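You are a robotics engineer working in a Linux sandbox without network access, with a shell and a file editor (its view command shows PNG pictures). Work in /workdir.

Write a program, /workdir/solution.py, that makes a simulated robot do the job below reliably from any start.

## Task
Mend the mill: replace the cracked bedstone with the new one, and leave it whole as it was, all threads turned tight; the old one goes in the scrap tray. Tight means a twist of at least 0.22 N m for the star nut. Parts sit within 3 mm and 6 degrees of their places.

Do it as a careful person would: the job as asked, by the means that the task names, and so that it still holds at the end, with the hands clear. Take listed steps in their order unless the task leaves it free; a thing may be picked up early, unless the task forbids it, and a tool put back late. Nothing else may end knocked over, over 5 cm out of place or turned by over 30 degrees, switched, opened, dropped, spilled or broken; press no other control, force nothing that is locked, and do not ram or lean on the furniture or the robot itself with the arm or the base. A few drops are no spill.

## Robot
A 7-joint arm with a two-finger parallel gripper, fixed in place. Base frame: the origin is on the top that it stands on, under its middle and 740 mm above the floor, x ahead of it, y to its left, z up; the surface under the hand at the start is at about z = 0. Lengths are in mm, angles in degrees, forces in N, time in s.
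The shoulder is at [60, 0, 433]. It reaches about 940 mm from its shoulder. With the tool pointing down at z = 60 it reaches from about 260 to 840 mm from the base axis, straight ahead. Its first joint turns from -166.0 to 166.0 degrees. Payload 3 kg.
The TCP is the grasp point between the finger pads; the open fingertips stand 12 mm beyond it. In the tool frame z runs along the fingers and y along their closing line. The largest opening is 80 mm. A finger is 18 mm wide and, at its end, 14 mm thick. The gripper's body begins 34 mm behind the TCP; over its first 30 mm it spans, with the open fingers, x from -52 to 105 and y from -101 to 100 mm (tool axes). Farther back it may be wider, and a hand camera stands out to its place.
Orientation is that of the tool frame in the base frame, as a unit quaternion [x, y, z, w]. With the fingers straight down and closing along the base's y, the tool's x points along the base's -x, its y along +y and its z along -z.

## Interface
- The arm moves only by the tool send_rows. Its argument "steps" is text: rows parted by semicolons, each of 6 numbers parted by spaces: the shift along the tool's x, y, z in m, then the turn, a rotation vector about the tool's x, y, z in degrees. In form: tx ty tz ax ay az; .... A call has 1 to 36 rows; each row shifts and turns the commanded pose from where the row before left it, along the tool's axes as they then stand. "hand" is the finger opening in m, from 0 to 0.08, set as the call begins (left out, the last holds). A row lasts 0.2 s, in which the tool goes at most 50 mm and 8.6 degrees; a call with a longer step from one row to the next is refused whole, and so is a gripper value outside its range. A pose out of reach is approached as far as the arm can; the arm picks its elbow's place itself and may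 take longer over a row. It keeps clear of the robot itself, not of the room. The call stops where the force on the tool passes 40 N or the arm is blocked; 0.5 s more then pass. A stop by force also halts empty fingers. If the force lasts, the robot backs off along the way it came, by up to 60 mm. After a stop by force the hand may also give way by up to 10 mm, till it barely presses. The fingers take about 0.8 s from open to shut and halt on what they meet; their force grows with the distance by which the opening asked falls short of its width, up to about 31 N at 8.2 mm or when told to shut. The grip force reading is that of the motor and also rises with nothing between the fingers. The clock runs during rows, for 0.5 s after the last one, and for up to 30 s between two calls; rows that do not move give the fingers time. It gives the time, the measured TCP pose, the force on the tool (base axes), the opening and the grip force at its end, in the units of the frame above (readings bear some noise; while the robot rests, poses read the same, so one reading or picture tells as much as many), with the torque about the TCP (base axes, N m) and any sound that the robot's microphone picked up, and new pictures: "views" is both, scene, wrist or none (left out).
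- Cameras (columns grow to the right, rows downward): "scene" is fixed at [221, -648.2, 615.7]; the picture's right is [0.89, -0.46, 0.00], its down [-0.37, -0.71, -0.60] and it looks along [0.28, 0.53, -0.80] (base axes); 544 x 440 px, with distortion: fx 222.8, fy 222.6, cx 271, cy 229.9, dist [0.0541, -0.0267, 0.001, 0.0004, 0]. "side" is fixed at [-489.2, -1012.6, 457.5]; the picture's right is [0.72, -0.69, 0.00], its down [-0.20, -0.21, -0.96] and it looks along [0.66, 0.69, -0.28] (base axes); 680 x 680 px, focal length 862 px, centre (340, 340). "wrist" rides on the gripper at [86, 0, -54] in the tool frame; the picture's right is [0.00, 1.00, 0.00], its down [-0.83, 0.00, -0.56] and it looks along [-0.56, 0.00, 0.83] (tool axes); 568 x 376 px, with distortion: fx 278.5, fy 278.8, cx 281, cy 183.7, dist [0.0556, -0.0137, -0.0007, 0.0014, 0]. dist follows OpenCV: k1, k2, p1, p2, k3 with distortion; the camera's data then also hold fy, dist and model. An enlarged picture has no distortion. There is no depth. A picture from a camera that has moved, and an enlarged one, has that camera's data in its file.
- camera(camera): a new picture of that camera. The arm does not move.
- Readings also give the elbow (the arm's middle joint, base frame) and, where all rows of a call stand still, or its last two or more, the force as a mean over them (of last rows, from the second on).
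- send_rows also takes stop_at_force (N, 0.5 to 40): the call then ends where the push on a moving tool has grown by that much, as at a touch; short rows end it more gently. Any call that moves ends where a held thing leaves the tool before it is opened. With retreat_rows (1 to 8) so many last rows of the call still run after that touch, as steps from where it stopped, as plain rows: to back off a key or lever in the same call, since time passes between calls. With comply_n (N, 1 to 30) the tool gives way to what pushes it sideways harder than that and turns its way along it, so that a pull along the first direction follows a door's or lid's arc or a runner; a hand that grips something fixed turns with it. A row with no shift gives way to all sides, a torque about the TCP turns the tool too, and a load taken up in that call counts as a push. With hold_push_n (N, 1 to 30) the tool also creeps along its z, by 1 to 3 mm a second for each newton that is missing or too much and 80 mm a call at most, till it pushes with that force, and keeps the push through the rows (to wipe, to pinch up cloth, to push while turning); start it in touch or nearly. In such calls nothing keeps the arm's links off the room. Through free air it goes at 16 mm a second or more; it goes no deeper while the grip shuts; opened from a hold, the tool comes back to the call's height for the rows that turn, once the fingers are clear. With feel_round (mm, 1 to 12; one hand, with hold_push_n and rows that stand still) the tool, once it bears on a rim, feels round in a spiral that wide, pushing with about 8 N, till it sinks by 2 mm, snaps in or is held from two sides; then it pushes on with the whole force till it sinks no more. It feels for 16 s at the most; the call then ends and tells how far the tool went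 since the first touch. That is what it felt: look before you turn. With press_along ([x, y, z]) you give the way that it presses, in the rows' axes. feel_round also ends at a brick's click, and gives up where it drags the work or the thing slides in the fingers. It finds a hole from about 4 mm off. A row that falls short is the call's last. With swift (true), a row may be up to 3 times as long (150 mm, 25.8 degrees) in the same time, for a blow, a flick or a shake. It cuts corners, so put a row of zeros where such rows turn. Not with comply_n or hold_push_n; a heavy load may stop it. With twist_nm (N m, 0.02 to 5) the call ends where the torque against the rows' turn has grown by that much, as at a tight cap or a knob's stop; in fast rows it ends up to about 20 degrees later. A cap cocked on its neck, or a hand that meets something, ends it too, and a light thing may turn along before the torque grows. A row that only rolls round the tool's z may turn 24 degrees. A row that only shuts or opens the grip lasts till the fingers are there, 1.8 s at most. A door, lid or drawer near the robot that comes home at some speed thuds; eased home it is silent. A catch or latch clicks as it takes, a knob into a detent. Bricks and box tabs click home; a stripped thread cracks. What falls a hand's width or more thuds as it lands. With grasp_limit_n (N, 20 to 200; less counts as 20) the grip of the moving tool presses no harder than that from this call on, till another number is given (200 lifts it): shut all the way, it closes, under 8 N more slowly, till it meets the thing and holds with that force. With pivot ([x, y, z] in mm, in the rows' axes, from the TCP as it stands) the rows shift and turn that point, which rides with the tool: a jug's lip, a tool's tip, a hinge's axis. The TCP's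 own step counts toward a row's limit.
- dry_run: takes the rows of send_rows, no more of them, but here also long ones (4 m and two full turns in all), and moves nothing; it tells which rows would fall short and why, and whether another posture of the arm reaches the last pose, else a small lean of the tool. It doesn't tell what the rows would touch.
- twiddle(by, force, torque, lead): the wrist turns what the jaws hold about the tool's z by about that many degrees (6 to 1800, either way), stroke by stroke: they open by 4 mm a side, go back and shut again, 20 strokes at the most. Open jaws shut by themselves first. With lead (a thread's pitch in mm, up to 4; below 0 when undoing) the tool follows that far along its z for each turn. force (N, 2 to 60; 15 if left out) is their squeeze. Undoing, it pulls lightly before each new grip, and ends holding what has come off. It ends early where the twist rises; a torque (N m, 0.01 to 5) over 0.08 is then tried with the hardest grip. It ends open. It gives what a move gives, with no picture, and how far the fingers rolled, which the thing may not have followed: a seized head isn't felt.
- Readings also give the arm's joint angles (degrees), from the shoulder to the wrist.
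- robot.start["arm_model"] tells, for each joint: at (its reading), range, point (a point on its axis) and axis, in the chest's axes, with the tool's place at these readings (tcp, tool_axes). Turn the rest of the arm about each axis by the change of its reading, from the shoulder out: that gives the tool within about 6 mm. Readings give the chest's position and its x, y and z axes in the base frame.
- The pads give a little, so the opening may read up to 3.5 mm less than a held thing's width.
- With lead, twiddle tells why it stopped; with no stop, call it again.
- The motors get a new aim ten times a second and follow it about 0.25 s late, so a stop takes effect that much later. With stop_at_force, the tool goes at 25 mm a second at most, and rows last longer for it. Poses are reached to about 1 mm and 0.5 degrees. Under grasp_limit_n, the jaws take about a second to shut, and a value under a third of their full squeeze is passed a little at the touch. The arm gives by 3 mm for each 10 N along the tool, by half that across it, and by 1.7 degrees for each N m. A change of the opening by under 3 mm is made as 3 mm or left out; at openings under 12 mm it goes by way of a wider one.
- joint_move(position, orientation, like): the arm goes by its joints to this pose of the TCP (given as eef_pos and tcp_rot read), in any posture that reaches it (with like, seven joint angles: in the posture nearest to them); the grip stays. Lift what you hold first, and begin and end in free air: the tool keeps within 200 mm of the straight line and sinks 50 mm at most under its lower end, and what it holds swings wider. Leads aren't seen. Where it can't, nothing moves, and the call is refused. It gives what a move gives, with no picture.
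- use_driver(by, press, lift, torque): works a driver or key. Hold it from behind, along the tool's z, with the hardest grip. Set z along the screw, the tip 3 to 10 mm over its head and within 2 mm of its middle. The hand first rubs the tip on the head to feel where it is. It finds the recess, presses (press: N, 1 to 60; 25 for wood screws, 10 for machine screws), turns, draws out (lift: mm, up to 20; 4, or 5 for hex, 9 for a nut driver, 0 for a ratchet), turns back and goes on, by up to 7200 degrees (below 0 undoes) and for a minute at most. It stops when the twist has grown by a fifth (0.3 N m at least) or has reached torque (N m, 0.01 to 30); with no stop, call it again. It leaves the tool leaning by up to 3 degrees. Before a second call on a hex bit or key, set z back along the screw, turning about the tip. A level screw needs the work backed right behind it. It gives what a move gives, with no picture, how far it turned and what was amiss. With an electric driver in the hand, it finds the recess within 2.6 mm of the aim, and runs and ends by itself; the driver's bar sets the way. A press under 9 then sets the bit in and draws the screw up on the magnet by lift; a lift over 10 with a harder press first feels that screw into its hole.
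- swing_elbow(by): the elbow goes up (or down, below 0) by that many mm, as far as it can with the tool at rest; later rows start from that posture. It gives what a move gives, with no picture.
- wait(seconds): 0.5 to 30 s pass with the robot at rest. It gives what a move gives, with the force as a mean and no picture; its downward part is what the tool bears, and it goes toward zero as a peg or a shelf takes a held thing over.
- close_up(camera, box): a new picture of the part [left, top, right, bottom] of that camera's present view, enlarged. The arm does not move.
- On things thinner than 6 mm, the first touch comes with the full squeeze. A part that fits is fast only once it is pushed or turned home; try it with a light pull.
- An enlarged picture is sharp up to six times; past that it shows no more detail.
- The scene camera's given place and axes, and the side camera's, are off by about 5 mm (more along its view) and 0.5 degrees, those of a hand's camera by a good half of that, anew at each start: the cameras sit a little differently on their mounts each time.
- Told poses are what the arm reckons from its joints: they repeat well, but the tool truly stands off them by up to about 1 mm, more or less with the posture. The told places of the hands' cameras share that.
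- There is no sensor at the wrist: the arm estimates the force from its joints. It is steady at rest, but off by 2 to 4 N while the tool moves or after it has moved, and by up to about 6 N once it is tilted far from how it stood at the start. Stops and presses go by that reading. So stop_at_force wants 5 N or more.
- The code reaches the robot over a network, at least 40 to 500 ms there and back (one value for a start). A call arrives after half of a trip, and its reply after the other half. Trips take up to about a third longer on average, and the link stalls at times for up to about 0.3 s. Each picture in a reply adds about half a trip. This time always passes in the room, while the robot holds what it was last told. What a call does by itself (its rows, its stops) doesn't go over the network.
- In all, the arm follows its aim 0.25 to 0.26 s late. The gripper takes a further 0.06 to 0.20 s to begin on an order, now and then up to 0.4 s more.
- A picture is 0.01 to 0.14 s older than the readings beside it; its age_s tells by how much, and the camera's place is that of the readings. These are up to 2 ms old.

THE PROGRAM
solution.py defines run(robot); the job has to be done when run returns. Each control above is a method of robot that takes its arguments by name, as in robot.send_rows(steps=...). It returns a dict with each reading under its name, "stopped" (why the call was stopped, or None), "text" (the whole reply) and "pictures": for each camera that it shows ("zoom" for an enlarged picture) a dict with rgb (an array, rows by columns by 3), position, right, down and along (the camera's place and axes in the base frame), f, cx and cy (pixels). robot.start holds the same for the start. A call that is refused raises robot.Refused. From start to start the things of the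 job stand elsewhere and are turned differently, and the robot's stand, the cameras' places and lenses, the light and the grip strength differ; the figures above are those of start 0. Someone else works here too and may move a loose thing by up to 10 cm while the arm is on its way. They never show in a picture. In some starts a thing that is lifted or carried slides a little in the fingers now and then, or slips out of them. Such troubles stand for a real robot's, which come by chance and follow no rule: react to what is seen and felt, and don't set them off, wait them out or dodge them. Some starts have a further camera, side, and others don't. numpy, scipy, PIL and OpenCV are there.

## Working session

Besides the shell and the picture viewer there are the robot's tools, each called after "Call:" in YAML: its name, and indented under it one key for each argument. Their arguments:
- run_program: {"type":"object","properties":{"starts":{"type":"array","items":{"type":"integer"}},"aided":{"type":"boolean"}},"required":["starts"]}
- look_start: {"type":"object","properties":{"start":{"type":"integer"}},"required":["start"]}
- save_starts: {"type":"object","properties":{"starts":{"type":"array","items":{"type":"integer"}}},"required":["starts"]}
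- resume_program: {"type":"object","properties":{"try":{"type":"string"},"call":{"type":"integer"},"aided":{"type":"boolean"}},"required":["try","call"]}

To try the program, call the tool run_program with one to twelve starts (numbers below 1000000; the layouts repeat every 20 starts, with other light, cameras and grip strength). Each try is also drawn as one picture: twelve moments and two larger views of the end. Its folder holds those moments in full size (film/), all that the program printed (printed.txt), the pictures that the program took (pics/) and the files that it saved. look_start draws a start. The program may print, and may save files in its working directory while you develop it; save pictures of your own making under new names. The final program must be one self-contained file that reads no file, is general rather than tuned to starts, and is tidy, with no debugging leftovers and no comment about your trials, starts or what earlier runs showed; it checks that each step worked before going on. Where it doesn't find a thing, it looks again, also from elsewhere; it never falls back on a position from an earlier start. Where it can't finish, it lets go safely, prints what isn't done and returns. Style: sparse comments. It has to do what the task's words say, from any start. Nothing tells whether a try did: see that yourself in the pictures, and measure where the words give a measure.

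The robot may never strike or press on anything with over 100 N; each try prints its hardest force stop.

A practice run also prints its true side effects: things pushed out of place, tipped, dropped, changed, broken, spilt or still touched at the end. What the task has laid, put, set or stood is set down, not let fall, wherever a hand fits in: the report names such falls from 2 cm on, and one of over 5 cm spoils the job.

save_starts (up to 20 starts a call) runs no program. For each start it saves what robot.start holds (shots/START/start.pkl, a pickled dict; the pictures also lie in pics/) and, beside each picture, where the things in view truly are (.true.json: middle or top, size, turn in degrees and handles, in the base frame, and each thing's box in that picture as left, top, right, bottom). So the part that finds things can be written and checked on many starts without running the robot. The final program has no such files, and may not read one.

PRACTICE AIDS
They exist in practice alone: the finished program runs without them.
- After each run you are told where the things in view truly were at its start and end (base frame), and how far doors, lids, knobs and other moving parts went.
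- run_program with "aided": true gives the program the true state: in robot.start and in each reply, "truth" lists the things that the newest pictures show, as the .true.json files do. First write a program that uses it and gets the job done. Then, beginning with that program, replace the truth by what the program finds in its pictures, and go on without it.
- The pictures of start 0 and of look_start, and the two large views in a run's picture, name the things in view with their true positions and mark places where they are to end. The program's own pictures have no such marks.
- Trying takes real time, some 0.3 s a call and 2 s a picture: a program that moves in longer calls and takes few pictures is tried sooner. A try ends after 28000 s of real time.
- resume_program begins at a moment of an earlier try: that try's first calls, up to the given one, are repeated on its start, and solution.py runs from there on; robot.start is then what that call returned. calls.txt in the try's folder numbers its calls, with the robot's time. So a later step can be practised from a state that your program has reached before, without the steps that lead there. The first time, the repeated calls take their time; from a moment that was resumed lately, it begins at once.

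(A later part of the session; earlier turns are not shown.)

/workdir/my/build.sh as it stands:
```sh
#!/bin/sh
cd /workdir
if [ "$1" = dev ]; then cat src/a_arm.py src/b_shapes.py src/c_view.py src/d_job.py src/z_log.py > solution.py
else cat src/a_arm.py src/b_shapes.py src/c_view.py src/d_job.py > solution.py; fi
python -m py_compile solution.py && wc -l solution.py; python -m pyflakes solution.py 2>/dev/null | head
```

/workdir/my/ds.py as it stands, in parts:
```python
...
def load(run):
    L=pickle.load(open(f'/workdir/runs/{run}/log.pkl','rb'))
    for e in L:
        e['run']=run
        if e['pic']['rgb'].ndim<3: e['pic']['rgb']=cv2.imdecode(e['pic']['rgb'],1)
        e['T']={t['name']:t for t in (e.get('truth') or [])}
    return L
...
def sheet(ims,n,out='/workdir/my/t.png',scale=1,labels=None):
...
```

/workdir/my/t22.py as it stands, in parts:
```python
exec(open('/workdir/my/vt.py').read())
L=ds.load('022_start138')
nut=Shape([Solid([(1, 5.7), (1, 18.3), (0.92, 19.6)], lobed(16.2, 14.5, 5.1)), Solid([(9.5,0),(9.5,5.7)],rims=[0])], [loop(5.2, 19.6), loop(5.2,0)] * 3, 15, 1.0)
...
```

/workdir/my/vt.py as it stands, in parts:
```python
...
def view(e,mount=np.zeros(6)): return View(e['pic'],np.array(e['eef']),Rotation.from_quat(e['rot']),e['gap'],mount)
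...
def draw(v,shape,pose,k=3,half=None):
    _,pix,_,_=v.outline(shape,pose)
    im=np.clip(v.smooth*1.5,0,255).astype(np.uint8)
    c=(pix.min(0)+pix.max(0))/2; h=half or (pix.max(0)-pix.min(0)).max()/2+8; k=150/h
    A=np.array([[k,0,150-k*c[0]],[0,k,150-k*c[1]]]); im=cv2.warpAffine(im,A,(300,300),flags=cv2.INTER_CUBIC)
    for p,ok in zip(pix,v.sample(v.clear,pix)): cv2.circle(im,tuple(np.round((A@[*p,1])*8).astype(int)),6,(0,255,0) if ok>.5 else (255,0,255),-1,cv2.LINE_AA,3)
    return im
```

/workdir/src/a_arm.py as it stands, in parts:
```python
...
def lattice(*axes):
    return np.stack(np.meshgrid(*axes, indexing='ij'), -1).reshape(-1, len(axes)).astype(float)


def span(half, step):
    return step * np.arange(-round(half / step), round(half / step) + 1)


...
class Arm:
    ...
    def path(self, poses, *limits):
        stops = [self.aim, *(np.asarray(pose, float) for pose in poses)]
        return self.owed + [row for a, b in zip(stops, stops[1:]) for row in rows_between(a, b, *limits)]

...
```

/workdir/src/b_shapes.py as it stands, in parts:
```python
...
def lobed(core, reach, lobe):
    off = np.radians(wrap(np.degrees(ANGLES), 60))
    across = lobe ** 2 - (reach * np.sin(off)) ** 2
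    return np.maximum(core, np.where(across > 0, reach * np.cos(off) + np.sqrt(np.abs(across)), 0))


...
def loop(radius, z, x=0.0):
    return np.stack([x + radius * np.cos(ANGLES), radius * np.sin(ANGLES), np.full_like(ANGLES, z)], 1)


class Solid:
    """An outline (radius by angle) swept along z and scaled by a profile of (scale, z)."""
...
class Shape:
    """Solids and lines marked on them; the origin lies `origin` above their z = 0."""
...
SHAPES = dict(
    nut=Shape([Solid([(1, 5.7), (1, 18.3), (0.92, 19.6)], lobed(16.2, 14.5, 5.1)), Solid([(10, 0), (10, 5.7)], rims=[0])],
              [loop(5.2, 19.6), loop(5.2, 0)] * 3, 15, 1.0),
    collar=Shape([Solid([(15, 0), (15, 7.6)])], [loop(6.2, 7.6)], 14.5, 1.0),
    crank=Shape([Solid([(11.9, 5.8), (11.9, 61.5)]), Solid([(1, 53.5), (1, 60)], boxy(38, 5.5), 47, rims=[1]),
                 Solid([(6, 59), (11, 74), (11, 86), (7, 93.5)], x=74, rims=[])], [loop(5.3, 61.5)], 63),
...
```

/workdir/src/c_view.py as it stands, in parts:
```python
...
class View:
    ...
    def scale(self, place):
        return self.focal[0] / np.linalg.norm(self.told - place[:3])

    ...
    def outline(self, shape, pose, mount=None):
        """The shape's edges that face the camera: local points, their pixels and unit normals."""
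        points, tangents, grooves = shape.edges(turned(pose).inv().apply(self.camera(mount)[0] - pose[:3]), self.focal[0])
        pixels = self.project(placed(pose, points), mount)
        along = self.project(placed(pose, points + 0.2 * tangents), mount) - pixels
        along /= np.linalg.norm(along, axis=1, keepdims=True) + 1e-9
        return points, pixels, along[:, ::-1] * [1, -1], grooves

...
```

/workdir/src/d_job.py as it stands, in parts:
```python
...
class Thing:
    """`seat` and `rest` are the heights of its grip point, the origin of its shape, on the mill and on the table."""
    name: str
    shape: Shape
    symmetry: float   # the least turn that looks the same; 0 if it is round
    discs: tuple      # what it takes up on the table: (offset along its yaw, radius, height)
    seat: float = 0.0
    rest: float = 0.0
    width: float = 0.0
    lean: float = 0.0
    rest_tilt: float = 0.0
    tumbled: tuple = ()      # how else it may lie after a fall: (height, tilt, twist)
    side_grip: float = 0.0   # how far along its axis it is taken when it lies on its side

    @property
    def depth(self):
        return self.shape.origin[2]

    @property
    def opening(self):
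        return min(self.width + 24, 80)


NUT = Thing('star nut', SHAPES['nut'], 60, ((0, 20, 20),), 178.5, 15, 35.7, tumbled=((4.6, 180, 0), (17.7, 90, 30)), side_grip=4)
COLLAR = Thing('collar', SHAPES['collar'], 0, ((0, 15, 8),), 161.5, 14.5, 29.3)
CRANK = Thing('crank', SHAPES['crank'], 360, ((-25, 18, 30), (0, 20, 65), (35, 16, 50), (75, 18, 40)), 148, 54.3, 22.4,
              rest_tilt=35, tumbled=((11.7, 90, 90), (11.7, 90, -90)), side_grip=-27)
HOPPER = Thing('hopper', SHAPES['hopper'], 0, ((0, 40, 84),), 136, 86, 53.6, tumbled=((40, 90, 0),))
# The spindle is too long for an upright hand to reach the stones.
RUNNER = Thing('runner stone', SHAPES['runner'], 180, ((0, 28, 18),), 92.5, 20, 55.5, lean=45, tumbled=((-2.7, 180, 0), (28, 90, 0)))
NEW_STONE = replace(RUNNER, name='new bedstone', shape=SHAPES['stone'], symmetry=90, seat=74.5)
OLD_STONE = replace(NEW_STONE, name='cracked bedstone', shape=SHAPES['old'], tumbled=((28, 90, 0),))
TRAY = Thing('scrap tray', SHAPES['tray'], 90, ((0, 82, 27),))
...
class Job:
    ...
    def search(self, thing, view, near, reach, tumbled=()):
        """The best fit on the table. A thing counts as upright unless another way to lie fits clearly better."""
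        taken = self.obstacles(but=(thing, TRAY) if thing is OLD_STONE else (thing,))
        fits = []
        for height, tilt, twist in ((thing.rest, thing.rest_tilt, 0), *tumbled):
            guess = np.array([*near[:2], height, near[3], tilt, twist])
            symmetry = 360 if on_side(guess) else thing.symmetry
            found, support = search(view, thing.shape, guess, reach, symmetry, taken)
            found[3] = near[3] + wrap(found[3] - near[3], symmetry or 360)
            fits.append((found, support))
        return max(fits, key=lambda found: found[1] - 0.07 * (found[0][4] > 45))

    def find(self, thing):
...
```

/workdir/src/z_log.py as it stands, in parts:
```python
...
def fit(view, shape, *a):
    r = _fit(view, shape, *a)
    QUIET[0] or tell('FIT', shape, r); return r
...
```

```bash
cd /workdir; grep -v "^ *[<>] \(lift_off\|approach\|grasp\|see_in\|locate\|recover\|pick\)\|views\|> reachable" runs/035_start139/trace.txt | cut -c1-170 | head -120
```

```text
    < reachable [532.5,-28.1,18.0,-9.0,50.0] 
    903s step,hand [532.5,-28.1,225.0,-9.0,50.0] e [-0.6,-0.2,-1.5] F [1.8,-2.3,1.4] Tz 0.0 gap 60.0 sw 25 
    905s step,hand [532.5,-28.1,225.0,-9.0,50.0] e [0.2,0.0,0.3] F [1.8,-2.6,1.4] Tz -0.07 gap 60.0 sw 16 
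    906s hand [532.5,-28.1,108.0,-9.0,50.0] e [0.6,-0.5,-0.3] F [-0.7,-3.7,3.4] Tz -0.31 gap 60.0 sw 18 
    909s stop_at_force [532.5,-28.1,53.0,-9.0,50.0] e [0.1,0.1,0.1] F [-0.9,-1.9,3.5] Tz 0.02 gap 60.0 sw 19 
    PIC 0
    912s move [532.5,-28.1,48.0,-9.0,50.0] e [0.7,-0.8,0.4] F [-1.0,-0.5,3.3] Tz 0.2 gap 60.0 sw 20 
    913s stop_at_force [532.5,-28.1,24.0,-9.0,50.0] e [0.0,-0.7,-0.1] F [0.7,-1.0,3.8] Tz -0.09 gap 60.0 sw 20 
    915s step,stop_at_force [532.5,-28.1,18.0,-9.0,50.0] e [0.4,-0.2,0.8] F [0.5,-1.3,3.6] Tz -0.14 gap 60.0 sw 20 
    916s pause,hand [532.5,-28.1,18.0,-9.0,50.0] e [0.5,-0.1,0.5] F [0.5,-1.4,3.0] Tz -0.07 gap 39.0 sw 20 
      PIC 1
      FIT nut [527.2,-26.9,3.1,-9.0,177.3,27.1] support 0.69 ERR [0.0,1.2,-1.9] yaw -2.9 true tilt 0
    919s stop_at_force [532.5,-28.1,30.0,-9.0,50.0] e [0.2,-0.3,0.6] F [0.7,-1.8,0.4] Tz -0.04 gap 39.0 sw 20 
    920s step [532.5,-28.1,78.0,-9.0,50.0] e [0.0,-0.2,0.4] F [-1.3,-1.0,1.5] Tz -0.01 gap 39.0 sw 19 
> stand_up
  < reachable [650.8,-60.7,15.0,45.1,-35.0] 
  926s step [650.8,-60.7,225.0,45.1,-35.0] e [0.3,0.8,0.3] F [0.1,1.2,-0.9] Tz -0.22 gap 39.0 sw 3 
  928s move [650.8,-60.7,85.0,45.1,-35.0] e [0.8,0.1,0.3] F [2.2,0.5,1.9] Tz -0.19 gap 39.0 sw 1 
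  931s stop_at_force [641.1,-70.5,31.3,45.1,-35.0] e [0.1,0.1,0.5] F [0.6,0.0,2.5] Tz -0.05 gap 39.0 sw 1 
  933s step,stop_at_force [641.1,-70.5,25.4,45.1,-35.0] e [0.5,-0.4,0.0] F [-0.2,1.0,1.1] Tz -0.04 gap 39.0 sw 1 stopped in row 8: the force on the tool changed by as muc
  934s pause,hand [641.1,-70.5,25.4,45.1,-35.0] e [0.5,-0.1,-0.1] F [-0.2,0.9,1.2] Tz -0.05 gap 51.0 sw 1 
  936s move [644.4,-67.4,25.9,45.1,-13.8] e [-0.1,-0.4,0.1] F [1.4,0.3,1.6] Tz -0.02 gap 51.0 sw 15 
  937s move [647.6,-64.4,25.4,45.1,7.5] e [0.5,-1.0,0.2] F [1.2,-0.7,0.7] Tz 0.0 gap 51.0 sw 31 
  940s move [650.9,-61.4,22.8,45.1,28.8] e [0.8,-0.6,0.3] F [0.1,0.6,0.0] Tz 0.2 gap 51.0 sw 16 
  942s move [654.1,-58.3,19.3,45.1,50.0] e [0.9,-0.8,-0.6] F [-0.5,-0.9,2.0] Tz 0.15 gap 51.0 sw 22 
  944s pause,hand [654.1,-58.3,19.3,45.1,50.0] e [1.0,-0.8,-0.6] F [-0.4,-1.1,2.0] Tz 0.16 gap 38.7 sw 22 
  945s move [654.1,-58.3,49.3,45.1,50.0] e [0.1,-0.9,-0.8] F [1.5,-0.6,-0.5] Tz -0.08 gap 38.7 sw 21 
  946s move [653.0,-59.1,47.9,45.1,21.7] e [0.4,0.0,0.0] F [1.1,-0.5,0.6] Tz 0.01 gap 38.7 sw 13 
  948s move [651.9,-59.9,46.4,45.1,-6.7] e [-0.2,0.3,-0.0] F [1.9,-0.2,0.6] Tz 0.19 gap 38.7 sw 1 
  949s move [650.8,-60.7,45.0,45.1,-35.0] e [0.2,0.1,-0.2] F [1.2,-1.5,-0.1] Tz 0.03 gap 38.7 sw 36 
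  954s stop_at_force [650.8,-60.7,25.0,45.1,-35.0] e [-0.2,-0.2,0.0] F [3.7,-0.9,1.9] Tz 0.02 gap 38.7 sw 3 
  955s step,stop_at_force [650.8,-60.7,23.9,45.1,-35.0] e [0.5,0.0,0.0] F [3.8,-0.7,2.5] Tz 0.04 gap 38.7 sw 3 stopped in row 2: the force on the tool changed by as much 
    956s pause,hand [650.8,-60.7,23.9,45.1,-35.0] e [0.4,0.0,-0.1] F [3.9,-0.6,2.0] Tz 0.05 gap 59.7 sw 3 
    958s step [650.8,-60.7,130.0,45.1,-35.0] e [-0.8,0.4,-0.1] F [1.3,1.8,-0.3] Tz -0.09 gap 59.7 sw 4 
      > find star nut
        962s step [651.3,-60.7,260.0,-5.9,20.0] e [0.2,0.9,-0.1] F [0.9,-0.7,-0.5] Tz -0.02 gap 59.7 sw 16 
        PIC 2
        SEARCH nut [650.4,-59.1,15.0,76.1,0.0,0.0] support 0.48 ERR [-0.6,0.9,0.0] yaw 0.1 true tilt 180
        SEARCH nut [650.7,-59.1,4.6,75.8,180.0,0.0] support 0.52 ERR [-0.3,0.9,-0.4] yaw -0.2 true tilt 180
        SEARCH nut [635.7,-63.6,17.7,228.4,90.0,30.0] support 0.31 ERR [-12.0,0.1,7.7] yaw 2.4 true tilt 180
        PIC 3 zoom
        SEARCH nut [650.3,-58.8,15.0,15.8,0.0,0.0] support 0.61 ERR [-0.7,1.2,0.0] yaw -0.2 true tilt 180
        SEARCH nut [651.0,-58.7,4.6,13.6,180.0,0.0] support 0.69 ERR [0.0,1.3,-0.4] yaw -2.4 true tilt 180
        SEARCH nut [655.1,-54.9,17.7,376.6,90.0,30.0] support 0.29 ERR [-0.7,3.6,7.7] yaw -29.4 true tilt 180
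      < find None [651.0,-58.7,4.6,13.6,180.0,0.0]
< stand_up None 
> refit star nut
      < reachable [653.9,-55.9,18.0,43.6,50.0] 
      973s step,hand [653.9,-55.9,225.0,43.6,50.0] e [0.5,0.3,-0.3] F [0.1,-0.7,2.2] Tz 0.08 gap 59.7 sw 20 
      974s hand [653.9,-55.9,108.0,43.6,50.0] e [-0.6,-0.1,-0.6] F [0.9,-2.0,0.8] Tz 0.08 gap 59.7 sw 21 
      977s stop_at_force [653.9,-55.9,53.0,43.6,50.0] e [-0.0,0.0,-0.6] F [1.5,-1.1,2.4] Tz 0.23 gap 59.7 sw 21 
      PIC 4
      > confirm star nut .
        FIT nut [649.2,-61.5,4.6,16.1,180.0,0.0] support 0.70 ERR [-1.8,-1.5,-0.4] yaw 0.1 true tilt 180
      < confirm True [649.2,-61.5,4.6,16.1,180.0,0.0]
      979s move [651.9,-58.6,48.0,46.1,50.0] e [-0.5,0.0,-0.4] F [1.3,-1.4,1.6] Tz 0.11 gap 59.7 sw 21 
      981s stop_at_force [651.9,-58.6,24.0,46.1,50.0] e [-0.8,-0.1,-0.3] F [-0.6,-0.7,-0.3] Tz 0.2 gap 59.7 sw 21 
      983s step,stop_at_force [651.9,-58.6,18.0,46.1,50.0] e [-0.7,0.0,-0.5] F [-1.1,-0.8,1.5] Tz 0.31 gap 59.7 sw 21 
      984s pause,hand [651.9,-58.6,18.0,46.1,50.0] e [-0.6,0.1,-0.5] F [-1.0,-0.9,1.6] Tz 0.29 gap 39.0 sw 21 
        PIC 5
        FIT nut [649.2,-60.0,6.3,46.1,178.6,29.7] support 0.61 ERR [-0.9,-0.0,1.3] yaw -0.2 true tilt 180
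      987s stop_at_force [651.9,-58.6,30.0,46.1,50.0] e [-1.0,0.1,-0.4] F [0.1,-2.8,0.0] Tz -0.07 gap 39.0 sw 21 
      988s step [651.9,-58.6,78.0,46.1,50.0] e [-0.7,-0.3,-0.5] F [-0.3,-3.0,-0.1] Tz -0.2 gap 39.0 sw 22 
  > stand_up
    < reachable [650.8,-60.7,15.0,45.1,-35.0] 
    994s step [650.8,-60.7,225.0,45.1,-35.0] e [0.3,0.0,-0.5] F [0.7,2.0,-2.1] Tz -0.12 gap 39.0 sw 1 
    995s move [650.8,-60.7,85.0,45.1,-35.0] e [0.1,-0.9,0.2] F [0.1,1.8,0.2] Tz 0.1 gap 39.0 sw 1 
    998s stop_at_force [642.0,-69.6,30.2,45.1,-35.0] e [-0.4,-0.4,-0.9] F [-0.3,2.0,0.8] Tz 0.04 gap 39.0 sw 2 
    1001s step,stop_at_force [642.0,-69.6,21.7,45.1,-35.0] e [-0.1,-0.9,0.0] F [0.9,1.3,0.8] Tz -0.06 gap 39.0 sw 2 stopped in row 9: the force on the tool changed by as 
    1002s pause,hand [642.0,-69.6,21.7,45.1,-35.0] e [-0.1,-0.9,0.0] F [0.9,1.2,0.3] Tz -0.05 gap 51.0 sw 2 
    1004s move [644.9,-66.9,22.5,45.1,-13.8] e [-1.1,-0.8,-0.2] F [-1.0,1.3,1.1] Tz 0.02 gap 51.0 sw 14 
    1005s move [647.8,-64.2,22.2,45.1,7.5] e [-1.4,-1.5,-0.1] F [-1.0,-0.8,1.3] Tz 0.05 gap 51.0 sw 30 
    1008s move [650.6,-61.5,20.0,45.1,28.8] e [-1.1,-0.3,-0.1] F [0.0,-1.5,-1.6] Tz -0.02 gap 51.0 sw 12 
    1010s move [653.5,-58.8,16.7,45.1,50.0] e [-1.0,-0.4,0.3] F [-0.1,-1.2,-0.6] Tz -0.04 gap 51.0 sw 18 
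    1011s pause,hand [653.5,-58.8,16.7,45.1,50.0] e [-0.8,-0.5,-0.1] F [0.4,-0.8,0.4] Tz 0.04 gap 39.0 sw 18 
    1012s move [653.5,-58.8,46.7,45.1,50.0] e [-1.3,-0.6,-1.2] F [0.7,-2.5,1.7] Tz 0.02 gap 39.0 sw 18 
    1014s move [652.6,-59.4,46.1,45.1,21.7] e [-0.6,-0.4,0.1] F [0.4,-0.6,0.5] Tz 0.03 gap 39.0 sw 10 
    1015s move [651.7,-60.1,45.6,45.1,-6.7] e [-0.6,-0.7,0.1] F [1.3,1.5,-0.9] Tz 0.02 gap 39.0 sw 4 
    1017s move [650.8,-60.7,45.0,45.1,-35.0] e [0.2,-1.4,0.8] F [1.4,-0.4,-1.0] Tz -0.02 gap 39.0 sw 36 
    1021s stop_at_force [650.8,-60.7,25.0,45.1,-35.0] e [-0.8,-1.6,-0.1] F [-0.1,2.7,1.7] Tz -0.07 gap 39.0 sw 1 
    1023s step,stop_at_force [650.8,-60.7,21.8,45.1,-35.0] e [-0.4,-1.5,0.0] F [-1.0,2.0,1.5] Tz -0.07 gap 39.0 sw 1 stopped in row 5: the force on the tool changed by as
      1024s pause,hand [650.8,-60.7,21.8,45.1,-35.0] e [-0.4,-1.6,0.0] F [-0.9,2.0,1.2] Tz -0.08 gap 60.0 sw 1 
      1026s step [650.8,-60.7,130.0,45.1,-35.0] e [-1.2,-1.1,0.0] F [1.0,1.1,0.0] Tz -0.1 gap 60.0 sw 1 
        > find star nut
          1030s step [650.4,-62.2,260.0,-6.0,20.0] e [0.1,0.0,0.6] F [-1.1,0.0,1.7] Tz 0.07 gap 60.0 sw 14 
          PIC 6
          SEARCH nut [647.6,-63.9,15.0,77.2,0.0,0.0] support 0.70 ERR [0.6,0.1,0.0] yaw 0.2 true tilt 0
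          SEARCH nut [647.9,-64.1,4.6,77.2,180.0,0.0] support 0.66 ERR [0.9,-0.1,-0.4] yaw 0.2 true tilt 0
          SEARCH nut [637.8,-34.7,17.7,101.4,90.0,30.0] support 0.29 ERR [-8.2,24.4,7.7] yaw -5.6 true tilt 0
          PIC 7 zoom
          SEARCH nut [648.8,-64.0,15.0,16.8,0.0,0.0] support 0.78 ERR [1.8,-0.0,0.0] yaw -0.2 true tilt 0
          SEARCH nut [647.8,-63.2,4.6,17.5,180.0,0.0] support 0.60 ERR [0.8,0.8,-0.4] yaw 0.5 true tilt 0
          SEARCH nut [627.4,-54.9,17.7,142.6,90.0,30.0] support 0.24 ERR [-15.7,6.1,7.7] yaw -24.4 true tilt 0
        < find None [648.8,-64.0,15.0,16.8,0.0,0.0]
  < stand_up None 
< refit False 
> refit star nut
      < reachable [648.8,-64.0,15.0,16.8,0.0] 
      1042s step,hand [648.8,-64.0,225.0,16.8,0.0] e [-0.2,-0.6,-0.4] F [0.5,0.7,1.6] Tz -0.07 gap 60.0 sw 10 
      1043s hand [648.8,-64.0,105.0,16.8,0.0] e [-0.8,-0.8,-0.1] F [0.8,-0.3,0.9] Tz 0.04 gap 60.0 sw 13 
      1046s stop_at_force [648.8,-64.0,50.0,16.8,0.0] e [-0.7,-1.2,-0.5] F [-0.2,-0.1,2.5] Tz 0.05 gap 60.0 sw 13 
      PIC 8
      > confirm star nut .
        FIT nut [646.5,-64.0,15.0,17.3,0.0,0.0] support 0.71 ERR [-0.5,0.0,0.0] yaw 0.3 true tilt 0
      < confirm True [646.5,-64.0,15.0,17.3,0.0,0.0]
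      1048s move [646.5,-64.0,45.0,17.3,0.0] e [-1.3,-0.9,-0.5] F [0.8,-0.9,2.6] Tz -0.01 gap 60.0 sw 13 
      1050s stop_at_force [646.5,-64.0,21.0,17.3,0.0] e [-0.9,-1.4,0.1] F [0.0,-1.3,3.3] Tz 0.13 gap 60.0 sw 13 
      1051s step,stop_at_force [646.5,-64.0,15.0,17.3,0.0] e [-1.1,-1.2,-0.1] F [0.4,-0.4,3.2] Tz 0.07 gap 60.0 sw 13 
      1053s pause,hand [646.5,-64.0,15.0,17.3,0.0] e [-1.2,-1.2,-0.3] F [0.3,-0.5,3.2] Tz 0.07 gap 35.7 sw 13 
        PIC 9
        FIT nut [645.8,-64.6,15.3,17.3,0.3,1.0] support 0.55 ERR [-1.2,0.4,0.3] yaw 1.3 true tilt 0
      1056s stop_at_force [646.5,-64.0,27.0,17.3,0.0] e [-1.5,-0.6,-1.0] F [-0.7,0.8,-0.7] Tz -0.09 gap 35.7 sw 14 
      1057s step [646.5,-64.0,75.0,17.3,0.0] e [-0.8,-1.2,-0.7] F [-2.1,-0.7,-0.6] Tz 0.04 gap 35.7 sw 13 
  > put_on
    < reachable [448.9,158.9,178.4,0.1,0.0] 
    1062s step [448.9,158.9,225.0,0.1,0.0] e [-0.5,-1.0,-0.2] F [2.1,-0.2,1.2] Tz 0.08 gap 35.7 sw 1 
    1063s move [448.9,158.9,207.9,0.1,0.0] e [-0.2,-0.9,0.1] F [-0.6,0.8,0.4] Tz 0.17 gap 35.7 sw 2 
    > update_hold
        PIC 10
        FIT nut [449.2,158.6,208.6,0.1,0.4,-0.9] support 0.68 ERR [-1.8,0.6,0.6] yaw -0.8 true tilt 0
```

```bash
cd /workdir; cat my/ds.py | head -30; cat my/vt.py | head -40; grep -A4 "zoom" runs/033_start139/trace.txt | grep SEARCH | cut -c1-120
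```

```text
import pickle,glob,cv2,numpy as np
def load(run):
    L=pickle.load(open(f'/workdir/runs/{run}/log.pkl','rb'))
    for e in L:
        e['run']=run
        if e['pic']['rgb'].ndim<3: e['pic']['rgb']=cv2.imdecode(e['pic']['rgb'],1)
        e['T']={t['name']:t for t in (e.get('truth') or [])}
    return L
RUNS=['013_start12']+[f'015_start{s}' for s in (0,3,5,8,11,13,14,17)]
def sheet(ims,n,out='/workdir/my/t.png',scale=1,labels=None):
    P=[]
    for k,i in enumerate(ims):
        i=cv2.resize(np.ascontiguousarray(i[...,::-1]),None,fx=scale,fy=scale,interpolation=cv2.INTER_AREA if scale<1 else cv2.INTER_CUBIC)
        if labels: cv2.putText(i,str(labels[k]),(3,12),0,.42,(0,255,255),1)
        P.append(i)
    h=max(p.shape[0] for p in P); w=max(p.shape[1] for p in P)
    P=[cv2.copyMakeBorder(p,0,h-p.shape[0],0,w-p.shape[1],0) for p in P]
    while len(P)%n: P.append(P[0]*0)
    cv2.imwrite(out,np.vstack([np.hstack(P[k:k+n]) for k in range(0,len(P),n)]))
import sys,os; sys.path.insert(0,'/workdir/my'); import ds,numpy as np,cv2,pickle
G={}
exec(compile(''.join(open(f'/workdir/src/{f}').read() for f in ('a_arm.py','b_shapes.py','c_view.py')),'v','exec'),G:=globals())
NAME=dict(nut='star nut',collar='brass collar',crank='mill crank',hopper='mill hopper',runner='runner stone',stone='new bedstone',old='cracked bedstone')
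UPC=dict(nut=3,collar=9,hopper=44,runner=11,stone=11,old=11)
def view(e,mount=np.zeros(6)): return View(e['pic'],np.array(e['eef']),Rotation.from_quat(e['rot']),e['gap'],mount)
def true_pose(e,k):
    t=e['T'].get(NAME[k])
    if t is None: return None
    if k=='crank':
        return np.r_[np.array(t['centre'])+tipped(t['yaw'],t['tilt']).apply([-37,0,16]),t['yaw'],t['tilt'],0]
    return np.r_[np.array(t['centre'])+UPC[k]*UP,t['yaw'],0,0]
def mill_pose(L):
    t=L[0]['T']['mill hopper']; return np.array([*t['centre'][:2],0,t['yaw'],0,0.])
def draw(v,shape,pose,k=3,half=None):
    _,pix,_,_=v.outline(shape,pose)
    im=np.clip(v.smooth*1.5,0,255).astype(np.uint8)
    c=(pix.min(0)+pix.max(0))/2; h=half or (pix.max(0)-pix.min(0)).max()/2+8; k=150/h
    A=np.array([[k,0,150-k*c[0]],[0,k,150-k*c[1]]]); im=cv2.warpAffine(im,A,(300,300),flags=cv2.INTER_CUBIC)
    for p,ok in zip(pix,v.sample(v.clear,pix)): cv2.circle(im,tuple(np.round((A@[*p,1])*8).astype(int)),6,(0,255,0) if ok>.5 else (255,0,255),-1,cv2.LINE_AA,3)
    return im
        SEARCH runner [411.0,-85.8,20.0,-56.1,0.0,0.0] support 0.68 ERR [-0.0,1.2,-0.0] yaw 29.9 true tilt 180
        SEARCH runner [411.0,-85.8,-2.7,112.0,180.0,0.0] support 0.92 ERR [-0.0,1.2,-0.7] yaw 18.0 true tilt 180
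        SEARCH runner [406.2,-92.4,28.0,45.6,90.0,0.0] support 0.33 ERR [-12.5,-13.2,19.0] yaw 41.6 true tilt 180
          SEARCH runner [411.3,-85.4,20.0,-30.0,0.0,0.0] support 0.88 ERR [0.3,0.6,0.0] yaw 0.0 true tilt 0
          SEARCH runner [411.2,-85.4,-2.7,45.0,180.0,0.0] support 0.83 ERR [0.2,0.6,-0.7] yaw -15.0 true tilt 0
          SEARCH runner [403.8,-81.1,28.0,329.5,90.0,0.0] support 0.36 ERR [-16.7,10.5,19.0] yaw -0.5 true tilt 0
      SEARCH hopper [484.6,-30.1,86.0,259.3,0.0,0.0] support 0.13 ERR [7.6,-3.1,2.0] yaw 0.3 true tilt 90
      SEARCH hopper [469.5,-69.4,40.0,259.3,90.0,0.0] support 0.76 ERR [0.7,0.9,-0.0] yaw 0.3 true tilt 90
          SEARCH hopper [562.2,-117.3,86.0,270.1,0.0,0.0] support 0.93 ERR [1.2,0.7,-0.0] yaw 3.1 true tilt 0
          SEARCH hopper [519.9,-127.1,40.0,569.7,90.0,0.0] support 0.25 ERR [-2.9,12.7,-2.0] yaw 32.7 true tilt 0
      SEARCH crank [617.8,-94.2,54.3,175.8,35.0,0.0] support 0.34 ERR [-1.3,6.4,9.0] yaw 43.8 true tilt 90
      SEARCH crank [544.4,-100.2,11.7,229.8,90.0,90.0] support 0.33 ERR [-15.0,-12.9,0.7] yaw 7.8 true tilt 90
      SEARCH crank [585.0,-59.4,11.7,42.6,90.0,-90.0] support 0.60 ERR [0.3,1.5,0.7] yaw 0.6 true tilt 90
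```

```bash
cd /workdir; cat > my/t24.py <<'E'
exec(open('/workdir/my/vt.py').read())
L=ds.load('035_start139'); ims=[]
for i in (3,4,7):
    e=L[i]; v=view(e,e['mount'])
    k,p,s=max(e['fits'],key=lambda f:f[2]); print(e['tag'],e['pic']['rgb'].shape,p.round(1),s)
    ims+= [draw(v,SHAPES[k],p)]
    _,pix,_,_=v.outline(SHAPES[k],p); c=(pix.min(0)+pix.max(0))/2; h=(pix.max(0)-pix.min(0)).max()/2+8; k=150/h
    ims+=[cv2.warpAffine(np.clip((e['pic']['rgb']/255.)**.55*255,0,255).astype(np.uint8),np.array([[k,0,150-k*c[0]],[0,k,150-k*c[1]]]),(300,300),flags=cv2.INTER_CUBIC)]
ds.sheet(ims[::2]+ims[1::2],3,scale=1.2)
E
python my/t24.py
```

```text
zoom (377, 568, 3) [651.  -58.7   4.6  13.6 180.    0. ] 0.6938288385858288
approach (376, 568, 3) [649.2 -61.5   4.6  16.1 180.    0. ] 0.7012490059412074
zoom (377, 568, 3) [648.8 -64.   15.   16.8   0.    0. ] 0.779264923521495
```

View /workdir/my/t.png

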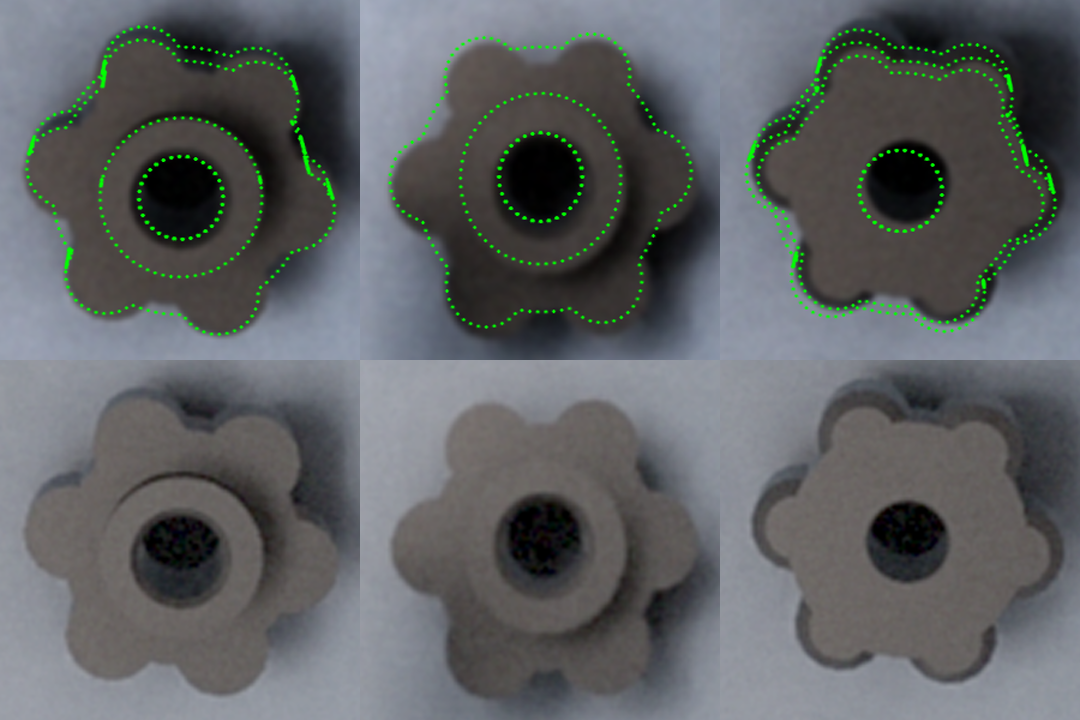

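```bash
cd /workdir; cat > my/t25.py <<'E'
exec(open('/workdir/my/vt.py').read())
import glob
items=[]
for r in ['035_start139','022_start138','023_start133','023_start134','023_start136','019_start100','019_start104','019_start107','019_start110','022_start123','022_start128','022_start131']:
    if not os.path.exists(f'runs/{r}/log.pkl'): continue
    for e in ds.load(r):
        t=e['T'].get('star nut')
        if t and t['centre'][2]<12 and t['tilt'] in (0,180) and e['gap']>50 and any(f[0]=='nut' for f in e['fits']):
            v=view(e,e['mount']); items.append((e,v,t))
print(len(items))
def nut(core,cs,w,top=0.92,hub=10):
    return Shape([Solid([(1, 5.7), (1, 18.3), (top, 19.6)], lobed(core, 14.5, 5.1)), Solid([(hub, 0), (hub, 5.7)], rims=[0]*w)],[loop(5.2, 19.6), loop(cs, 0)] * 3, 15, 1.0)
V=[nut(16.2,5.2,1),nut(15.3,6.1,1),nut(15.3,6.1,3),nut(15.7,6.1,2),nut(15.0,6.1,2,0.93)]
for e,v,t in items:
    out=[]
    for S in V:
        ss=[]
        for h,tilt in ((15,0),(4.6,180)):
            g=np.array([*t['centre'][:2],h,t['yaw'],tilt,0.])
            ss.append(fit(v,S,g,lattice(span(3,.75),span(3,.75),[0]),lattice(span(4,4),[0],[0]),[3,3,0,3,0,0])[1])
        out.append(f'{ss[0]:.2f}/{ss[1]:.2f}')
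    print(e['run'][:3],e['run'][9:],e['tag'][:8].ljust(8),f"{v.scale(g):.1f}",str(t['tilt']).rjust(3),*out)
E
python my/t25.py
```

```text
36
035 139 look_dow 0.8 180 0.48/0.52 0.45/0.51 0.45/0.53 0.46/0.53 0.44/0.51
035 139 zoom     2.4 180 0.61/0.69 0.66/0.73 0.66/0.74 0.63/0.72 0.66/0.74
035 139 approach 1.9 180 0.66/0.72 0.68/0.72 0.68/0.69 0.67/0.69 0.69/0.70
035 139 look_dow 0.8   0 0.70/0.66 0.68/0.65 0.68/0.60 0.70/0.63 0.67/0.62
035 139 zoom     2.4   0 0.75/0.61 0.76/0.64 0.76/0.51 0.75/0.56 0.76/0.56
035 139 approach 2.1   0 0.71/0.50 0.68/0.44 0.68/0.28 0.69/0.41 0.67/0.39
022 138 set_down 1.5   0 0.73/0.49 0.71/0.53 0.71/0.43 0.72/0.48 0.70/0.46
022 138 approach 2.1   0 0.72/0.38 0.68/0.42 0.68/0.33 0.70/0.34 0.66/0.35
022 138 look_dow 0.8   0 0.71/0.64 0.69/0.63 0.69/0.57 0.70/0.60 0.67/0.59
022 138 approach 2.1   0 0.72/0.41 0.68/0.41 0.68/0.31 0.70/0.34 0.67/0.35
022 138 look_dow 0.8 180 0.52/0.54 0.50/0.54 0.50/0.54 0.50/0.54 0.48/0.52
022 138 approach 2.0 180 0.56/0.69 0.61/0.69 0.61/0.68 0.59/0.68 0.60/0.67
023 133 set_down 1.5   0 0.72/0.50 0.69/0.53 0.69/0.42 0.71/0.47 0.68/0.46
023 133 approach 2.1   0 0.75/0.38 0.73/0.43 0.73/0.34 0.75/0.38 0.72/0.36
023 133 look_dow 0.8 180 0.45/0.49 0.43/0.49 0.43/0.49 0.43/0.49 0.41/0.47
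023 133 look_dow 0.8 180 0.50/0.51 0.53/0.55 0.53/0.53 0.52/0.54 0.53/0.55
023 134 set_down 1.5   0 0.75/0.49 0.73/0.56 0.73/0.44 0.74/0.49 0.72/0.49
023 134 approach 2.1   0 0.76/0.39 0.74/0.40 0.74/0.33 0.76/0.36 0.72/0.34
023 136 set_down 1.5   0 0.71/0.43 0.69/0.52 0.69/0.41 0.70/0.44 0.68/0.45
023 136 approach 2.1   0 0.72/0.49 0.70/0.44 0.70/0.35 0.71/0.39 0.66/0.37
019 100 set_down 1.5   0 0.74/0.47 0.71/0.56 0.71/0.44 0.73/0.41 0.70/0.49
019 100 approach 2.1   0 0.71/0.53 0.68/0.47 0.68/0.39 0.69/0.43 0.66/0.40
019 104 set_down 1.5   0 0.74/0.50 0.72/0.55 0.72/0.43 0.73/0.49 0.71/0.49
019 104 approach 2.1   0 0.71/0.42 0.68/0.44 0.68/0.28 0.69/0.40 0.67/0.36
019 104 look_dow 0.8   0 0.72/0.63 0.70/0.64 0.70/0.59 0.71/0.61 0.69/0.60
019 104 approach 2.1   0 0.74/0.38 0.74/0.42 0.74/0.29 0.74/0.37 0.71/0.36
019 107 set_down 1.5   0 0.76/0.50 0.74/0.57 0.74/0.43 0.75/0.50 0.73/0.49
019 107 approach 2.1   0 0.72/0.42 0.69/0.47 0.69/0.34 0.70/0.42 0.67/0.39
019 110 set_down 1.5   0 0.75/0.47 0.73/0.56 0.73/0.44 0.74/0.49 0.72/0.48
019 110 approach 2.1   0 0.73/0.50 0.69/0.44 0.69/0.35 0.71/0.39 0.66/0.38
022 123 set_down 1.5   0 0.74/0.50 0.73/0.57 0.73/0.45 0.74/0.50 0.72/0.49
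022 123 approach 2.1   0 0.73/0.44 0.70/0.44 0.70/0.37 0.71/0.40 0.67/0.39
022 128 set_down 1.5   0 0.75/0.47 0.73/0.55 0.73/0.43 0.74/0.50 0.72/0.47
022 128 approach 2.1   0 0.72/0.53 0.69/0.46 0.69/0.38 0.71/0.42 0.68/0.42
022 131 set_down 1.5   0 0.73/0.47 0.71/0.53 0.71/0.42 0.72/0.47 0.70/0.46
022 131 approach 2.1   0 0.69/0.39 0.66/0.34 0.66/0.27 0.68/0.30 0.64/0.33
```

```bash
cd /workdir; python - <<'E'
s=open('src/b_shapes.py').read()
s=s.replace("lobed(16.2, 14.5, 5.1)), Solid([(10, 0), (10, 5.7)], rims=[0])],\n              [loop(5.2, 19.6), loop(5.2, 0)] * 3","lobed(16, 14.5, 5.1)), Solid([(10, 0), (10, 5.7)], rims=[0] * 3)],\n              [loop(5.2, 19.6), loop(6.1, 0)] * 3")
open('src/b_shapes.py','w').write(s)
s=open('src/d_job.py').read()
s=s.replace("how else it may lie after a fall: (height, tilt, twist)","how else it may lie after a fall: (height, tilt, twist, how much better than upright that has to fit)")
s=s.replace("tumbled=((4.6, 180, 0), (17.7, 90, 30)), side_grip=4)","\n            tumbled=((4.6, 180, 0, -0.05), (17.7, 90, 30, 0.07)), side_grip=4)").replace("35.7, \n","35.7,\n")
s=s.replace("tumbled=((11.7, 90, 90), (11.7, 90, -90))","tumbled=((11.7, 90, 90, 0.05), (11.7, 90, -90, 0.05))")
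s=s.replace("tumbled=((40, 90, 0),)","tumbled=((40, 90, 0, 0.07),)")
s=s.replace("lean=45, tumbled=((-2.7, 180, 0), (28, 90, 0)))","lean=45,\n               tumbled=((-2.7, 180, 0, 0.1), (28, 90, 0, 0.07)))")
s=s.replace("tumbled=((28, 90, 0),))","tumbled=RUNNER.tumbled[1:])")
s=s.replace('''        """The best fit on the table. A thing counts as upright unless another way to lie fits clearly better."""''','''        """The best fit on the table, of the thing upright or in one of the other ways to lie."""''')
s=s.replace("for height, tilt, twist in ((thing.rest, thing.rest_tilt, 0), *tumbled):","for height, tilt, twist, toll in ((thing.rest, thing.rest_tilt, 0, 0), *tumbled):")
s=s.replace("""            fits.append((found, support))
        return max(fits, key=lambda found: found[1] - 0.07 * (found[0][4] > 45))
""","""            fits.append((support - toll, found, support))
        return max(fits, key=lambda found: found[0])[1:]
""")
open('src/d_job.py','w').write(s)
E
my/build.sh dev; sed -n 28,42p src/d_job.py; cat my/ev.sh
```

```text
1375 solution.py
            tumbled=((4.6, 180, 0, -0.05), (17.7, 90, 30, 0.07)), side_grip=4)
COLLAR = Thing('collar', SHAPES['collar'], 0, ((0, 15, 8),), 161.5, 14.5, 29.3)
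CRANK = Thing('crank', SHAPES['crank'], 360, ((-25, 18, 30), (0, 20, 65), (35, 16, 50), (75, 18, 40)), 148, 54.3, 22.4,
              rest_tilt=35, tumbled=((11.7, 90, 90, 0.05), (11.7, 90, -90, 0.05)), side_grip=-27)
HOPPER = Thing('hopper', SHAPES['hopper'], 0, ((0, 40, 84),), 136, 86, 53.6, tumbled=((40, 90, 0, 0.07),))
# The spindle is too long for an upright hand to reach the stones.
RUNNER = Thing('runner stone', SHAPES['runner'], 180, ((0, 28, 18),), 92.5, 20, 55.5, lean=45,
               tumbled=((-2.7, 180, 0, 0.1), (28, 90, 0, 0.07)))
NEW_STONE = replace(RUNNER, name='new bedstone', shape=SHAPES['stone'], symmetry=90, seat=74.5)
OLD_STONE = replace(NEW_STONE, name='cracked bedstone', shape=SHAPES['old'], tumbled=RUNNER.tumbled[1:])
TRAY = Thing('scrap tray', SHAPES['tray'], 90, ((0, 82, 27),))
STACK = (NUT, COLLAR, CRANK, HOPPER, RUNNER)

ROBOT = [(0, 0, 230, 110), (*FIRST_AXIS, 110, 280)]
SPINDLE_TOP = 168.0
#!/bin/sh
# events worth reading in the traces of a run
for f in "$@"; do echo "== $f"; grep -v "^ *PIC" $f/trace.txt | awk '/> (take_off|refit|scrap|tighten|screw_on)/{st=$0; sub(/^ *> /,"",st)} /<!.*(pick|park|put_on|unscrew|tighten|survey|scrap)/&&!/<! (take_off|refit)/||/heard/||/feel_round/||/hold_push/||/passe/||/blocked/||/< [a-z_]* False/||/> find /||/see_on_spindle None/||/see_in_hand None/{l=$0; sub(/^ */,"",l); print st": "substr(l,1,170)}'; done
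```

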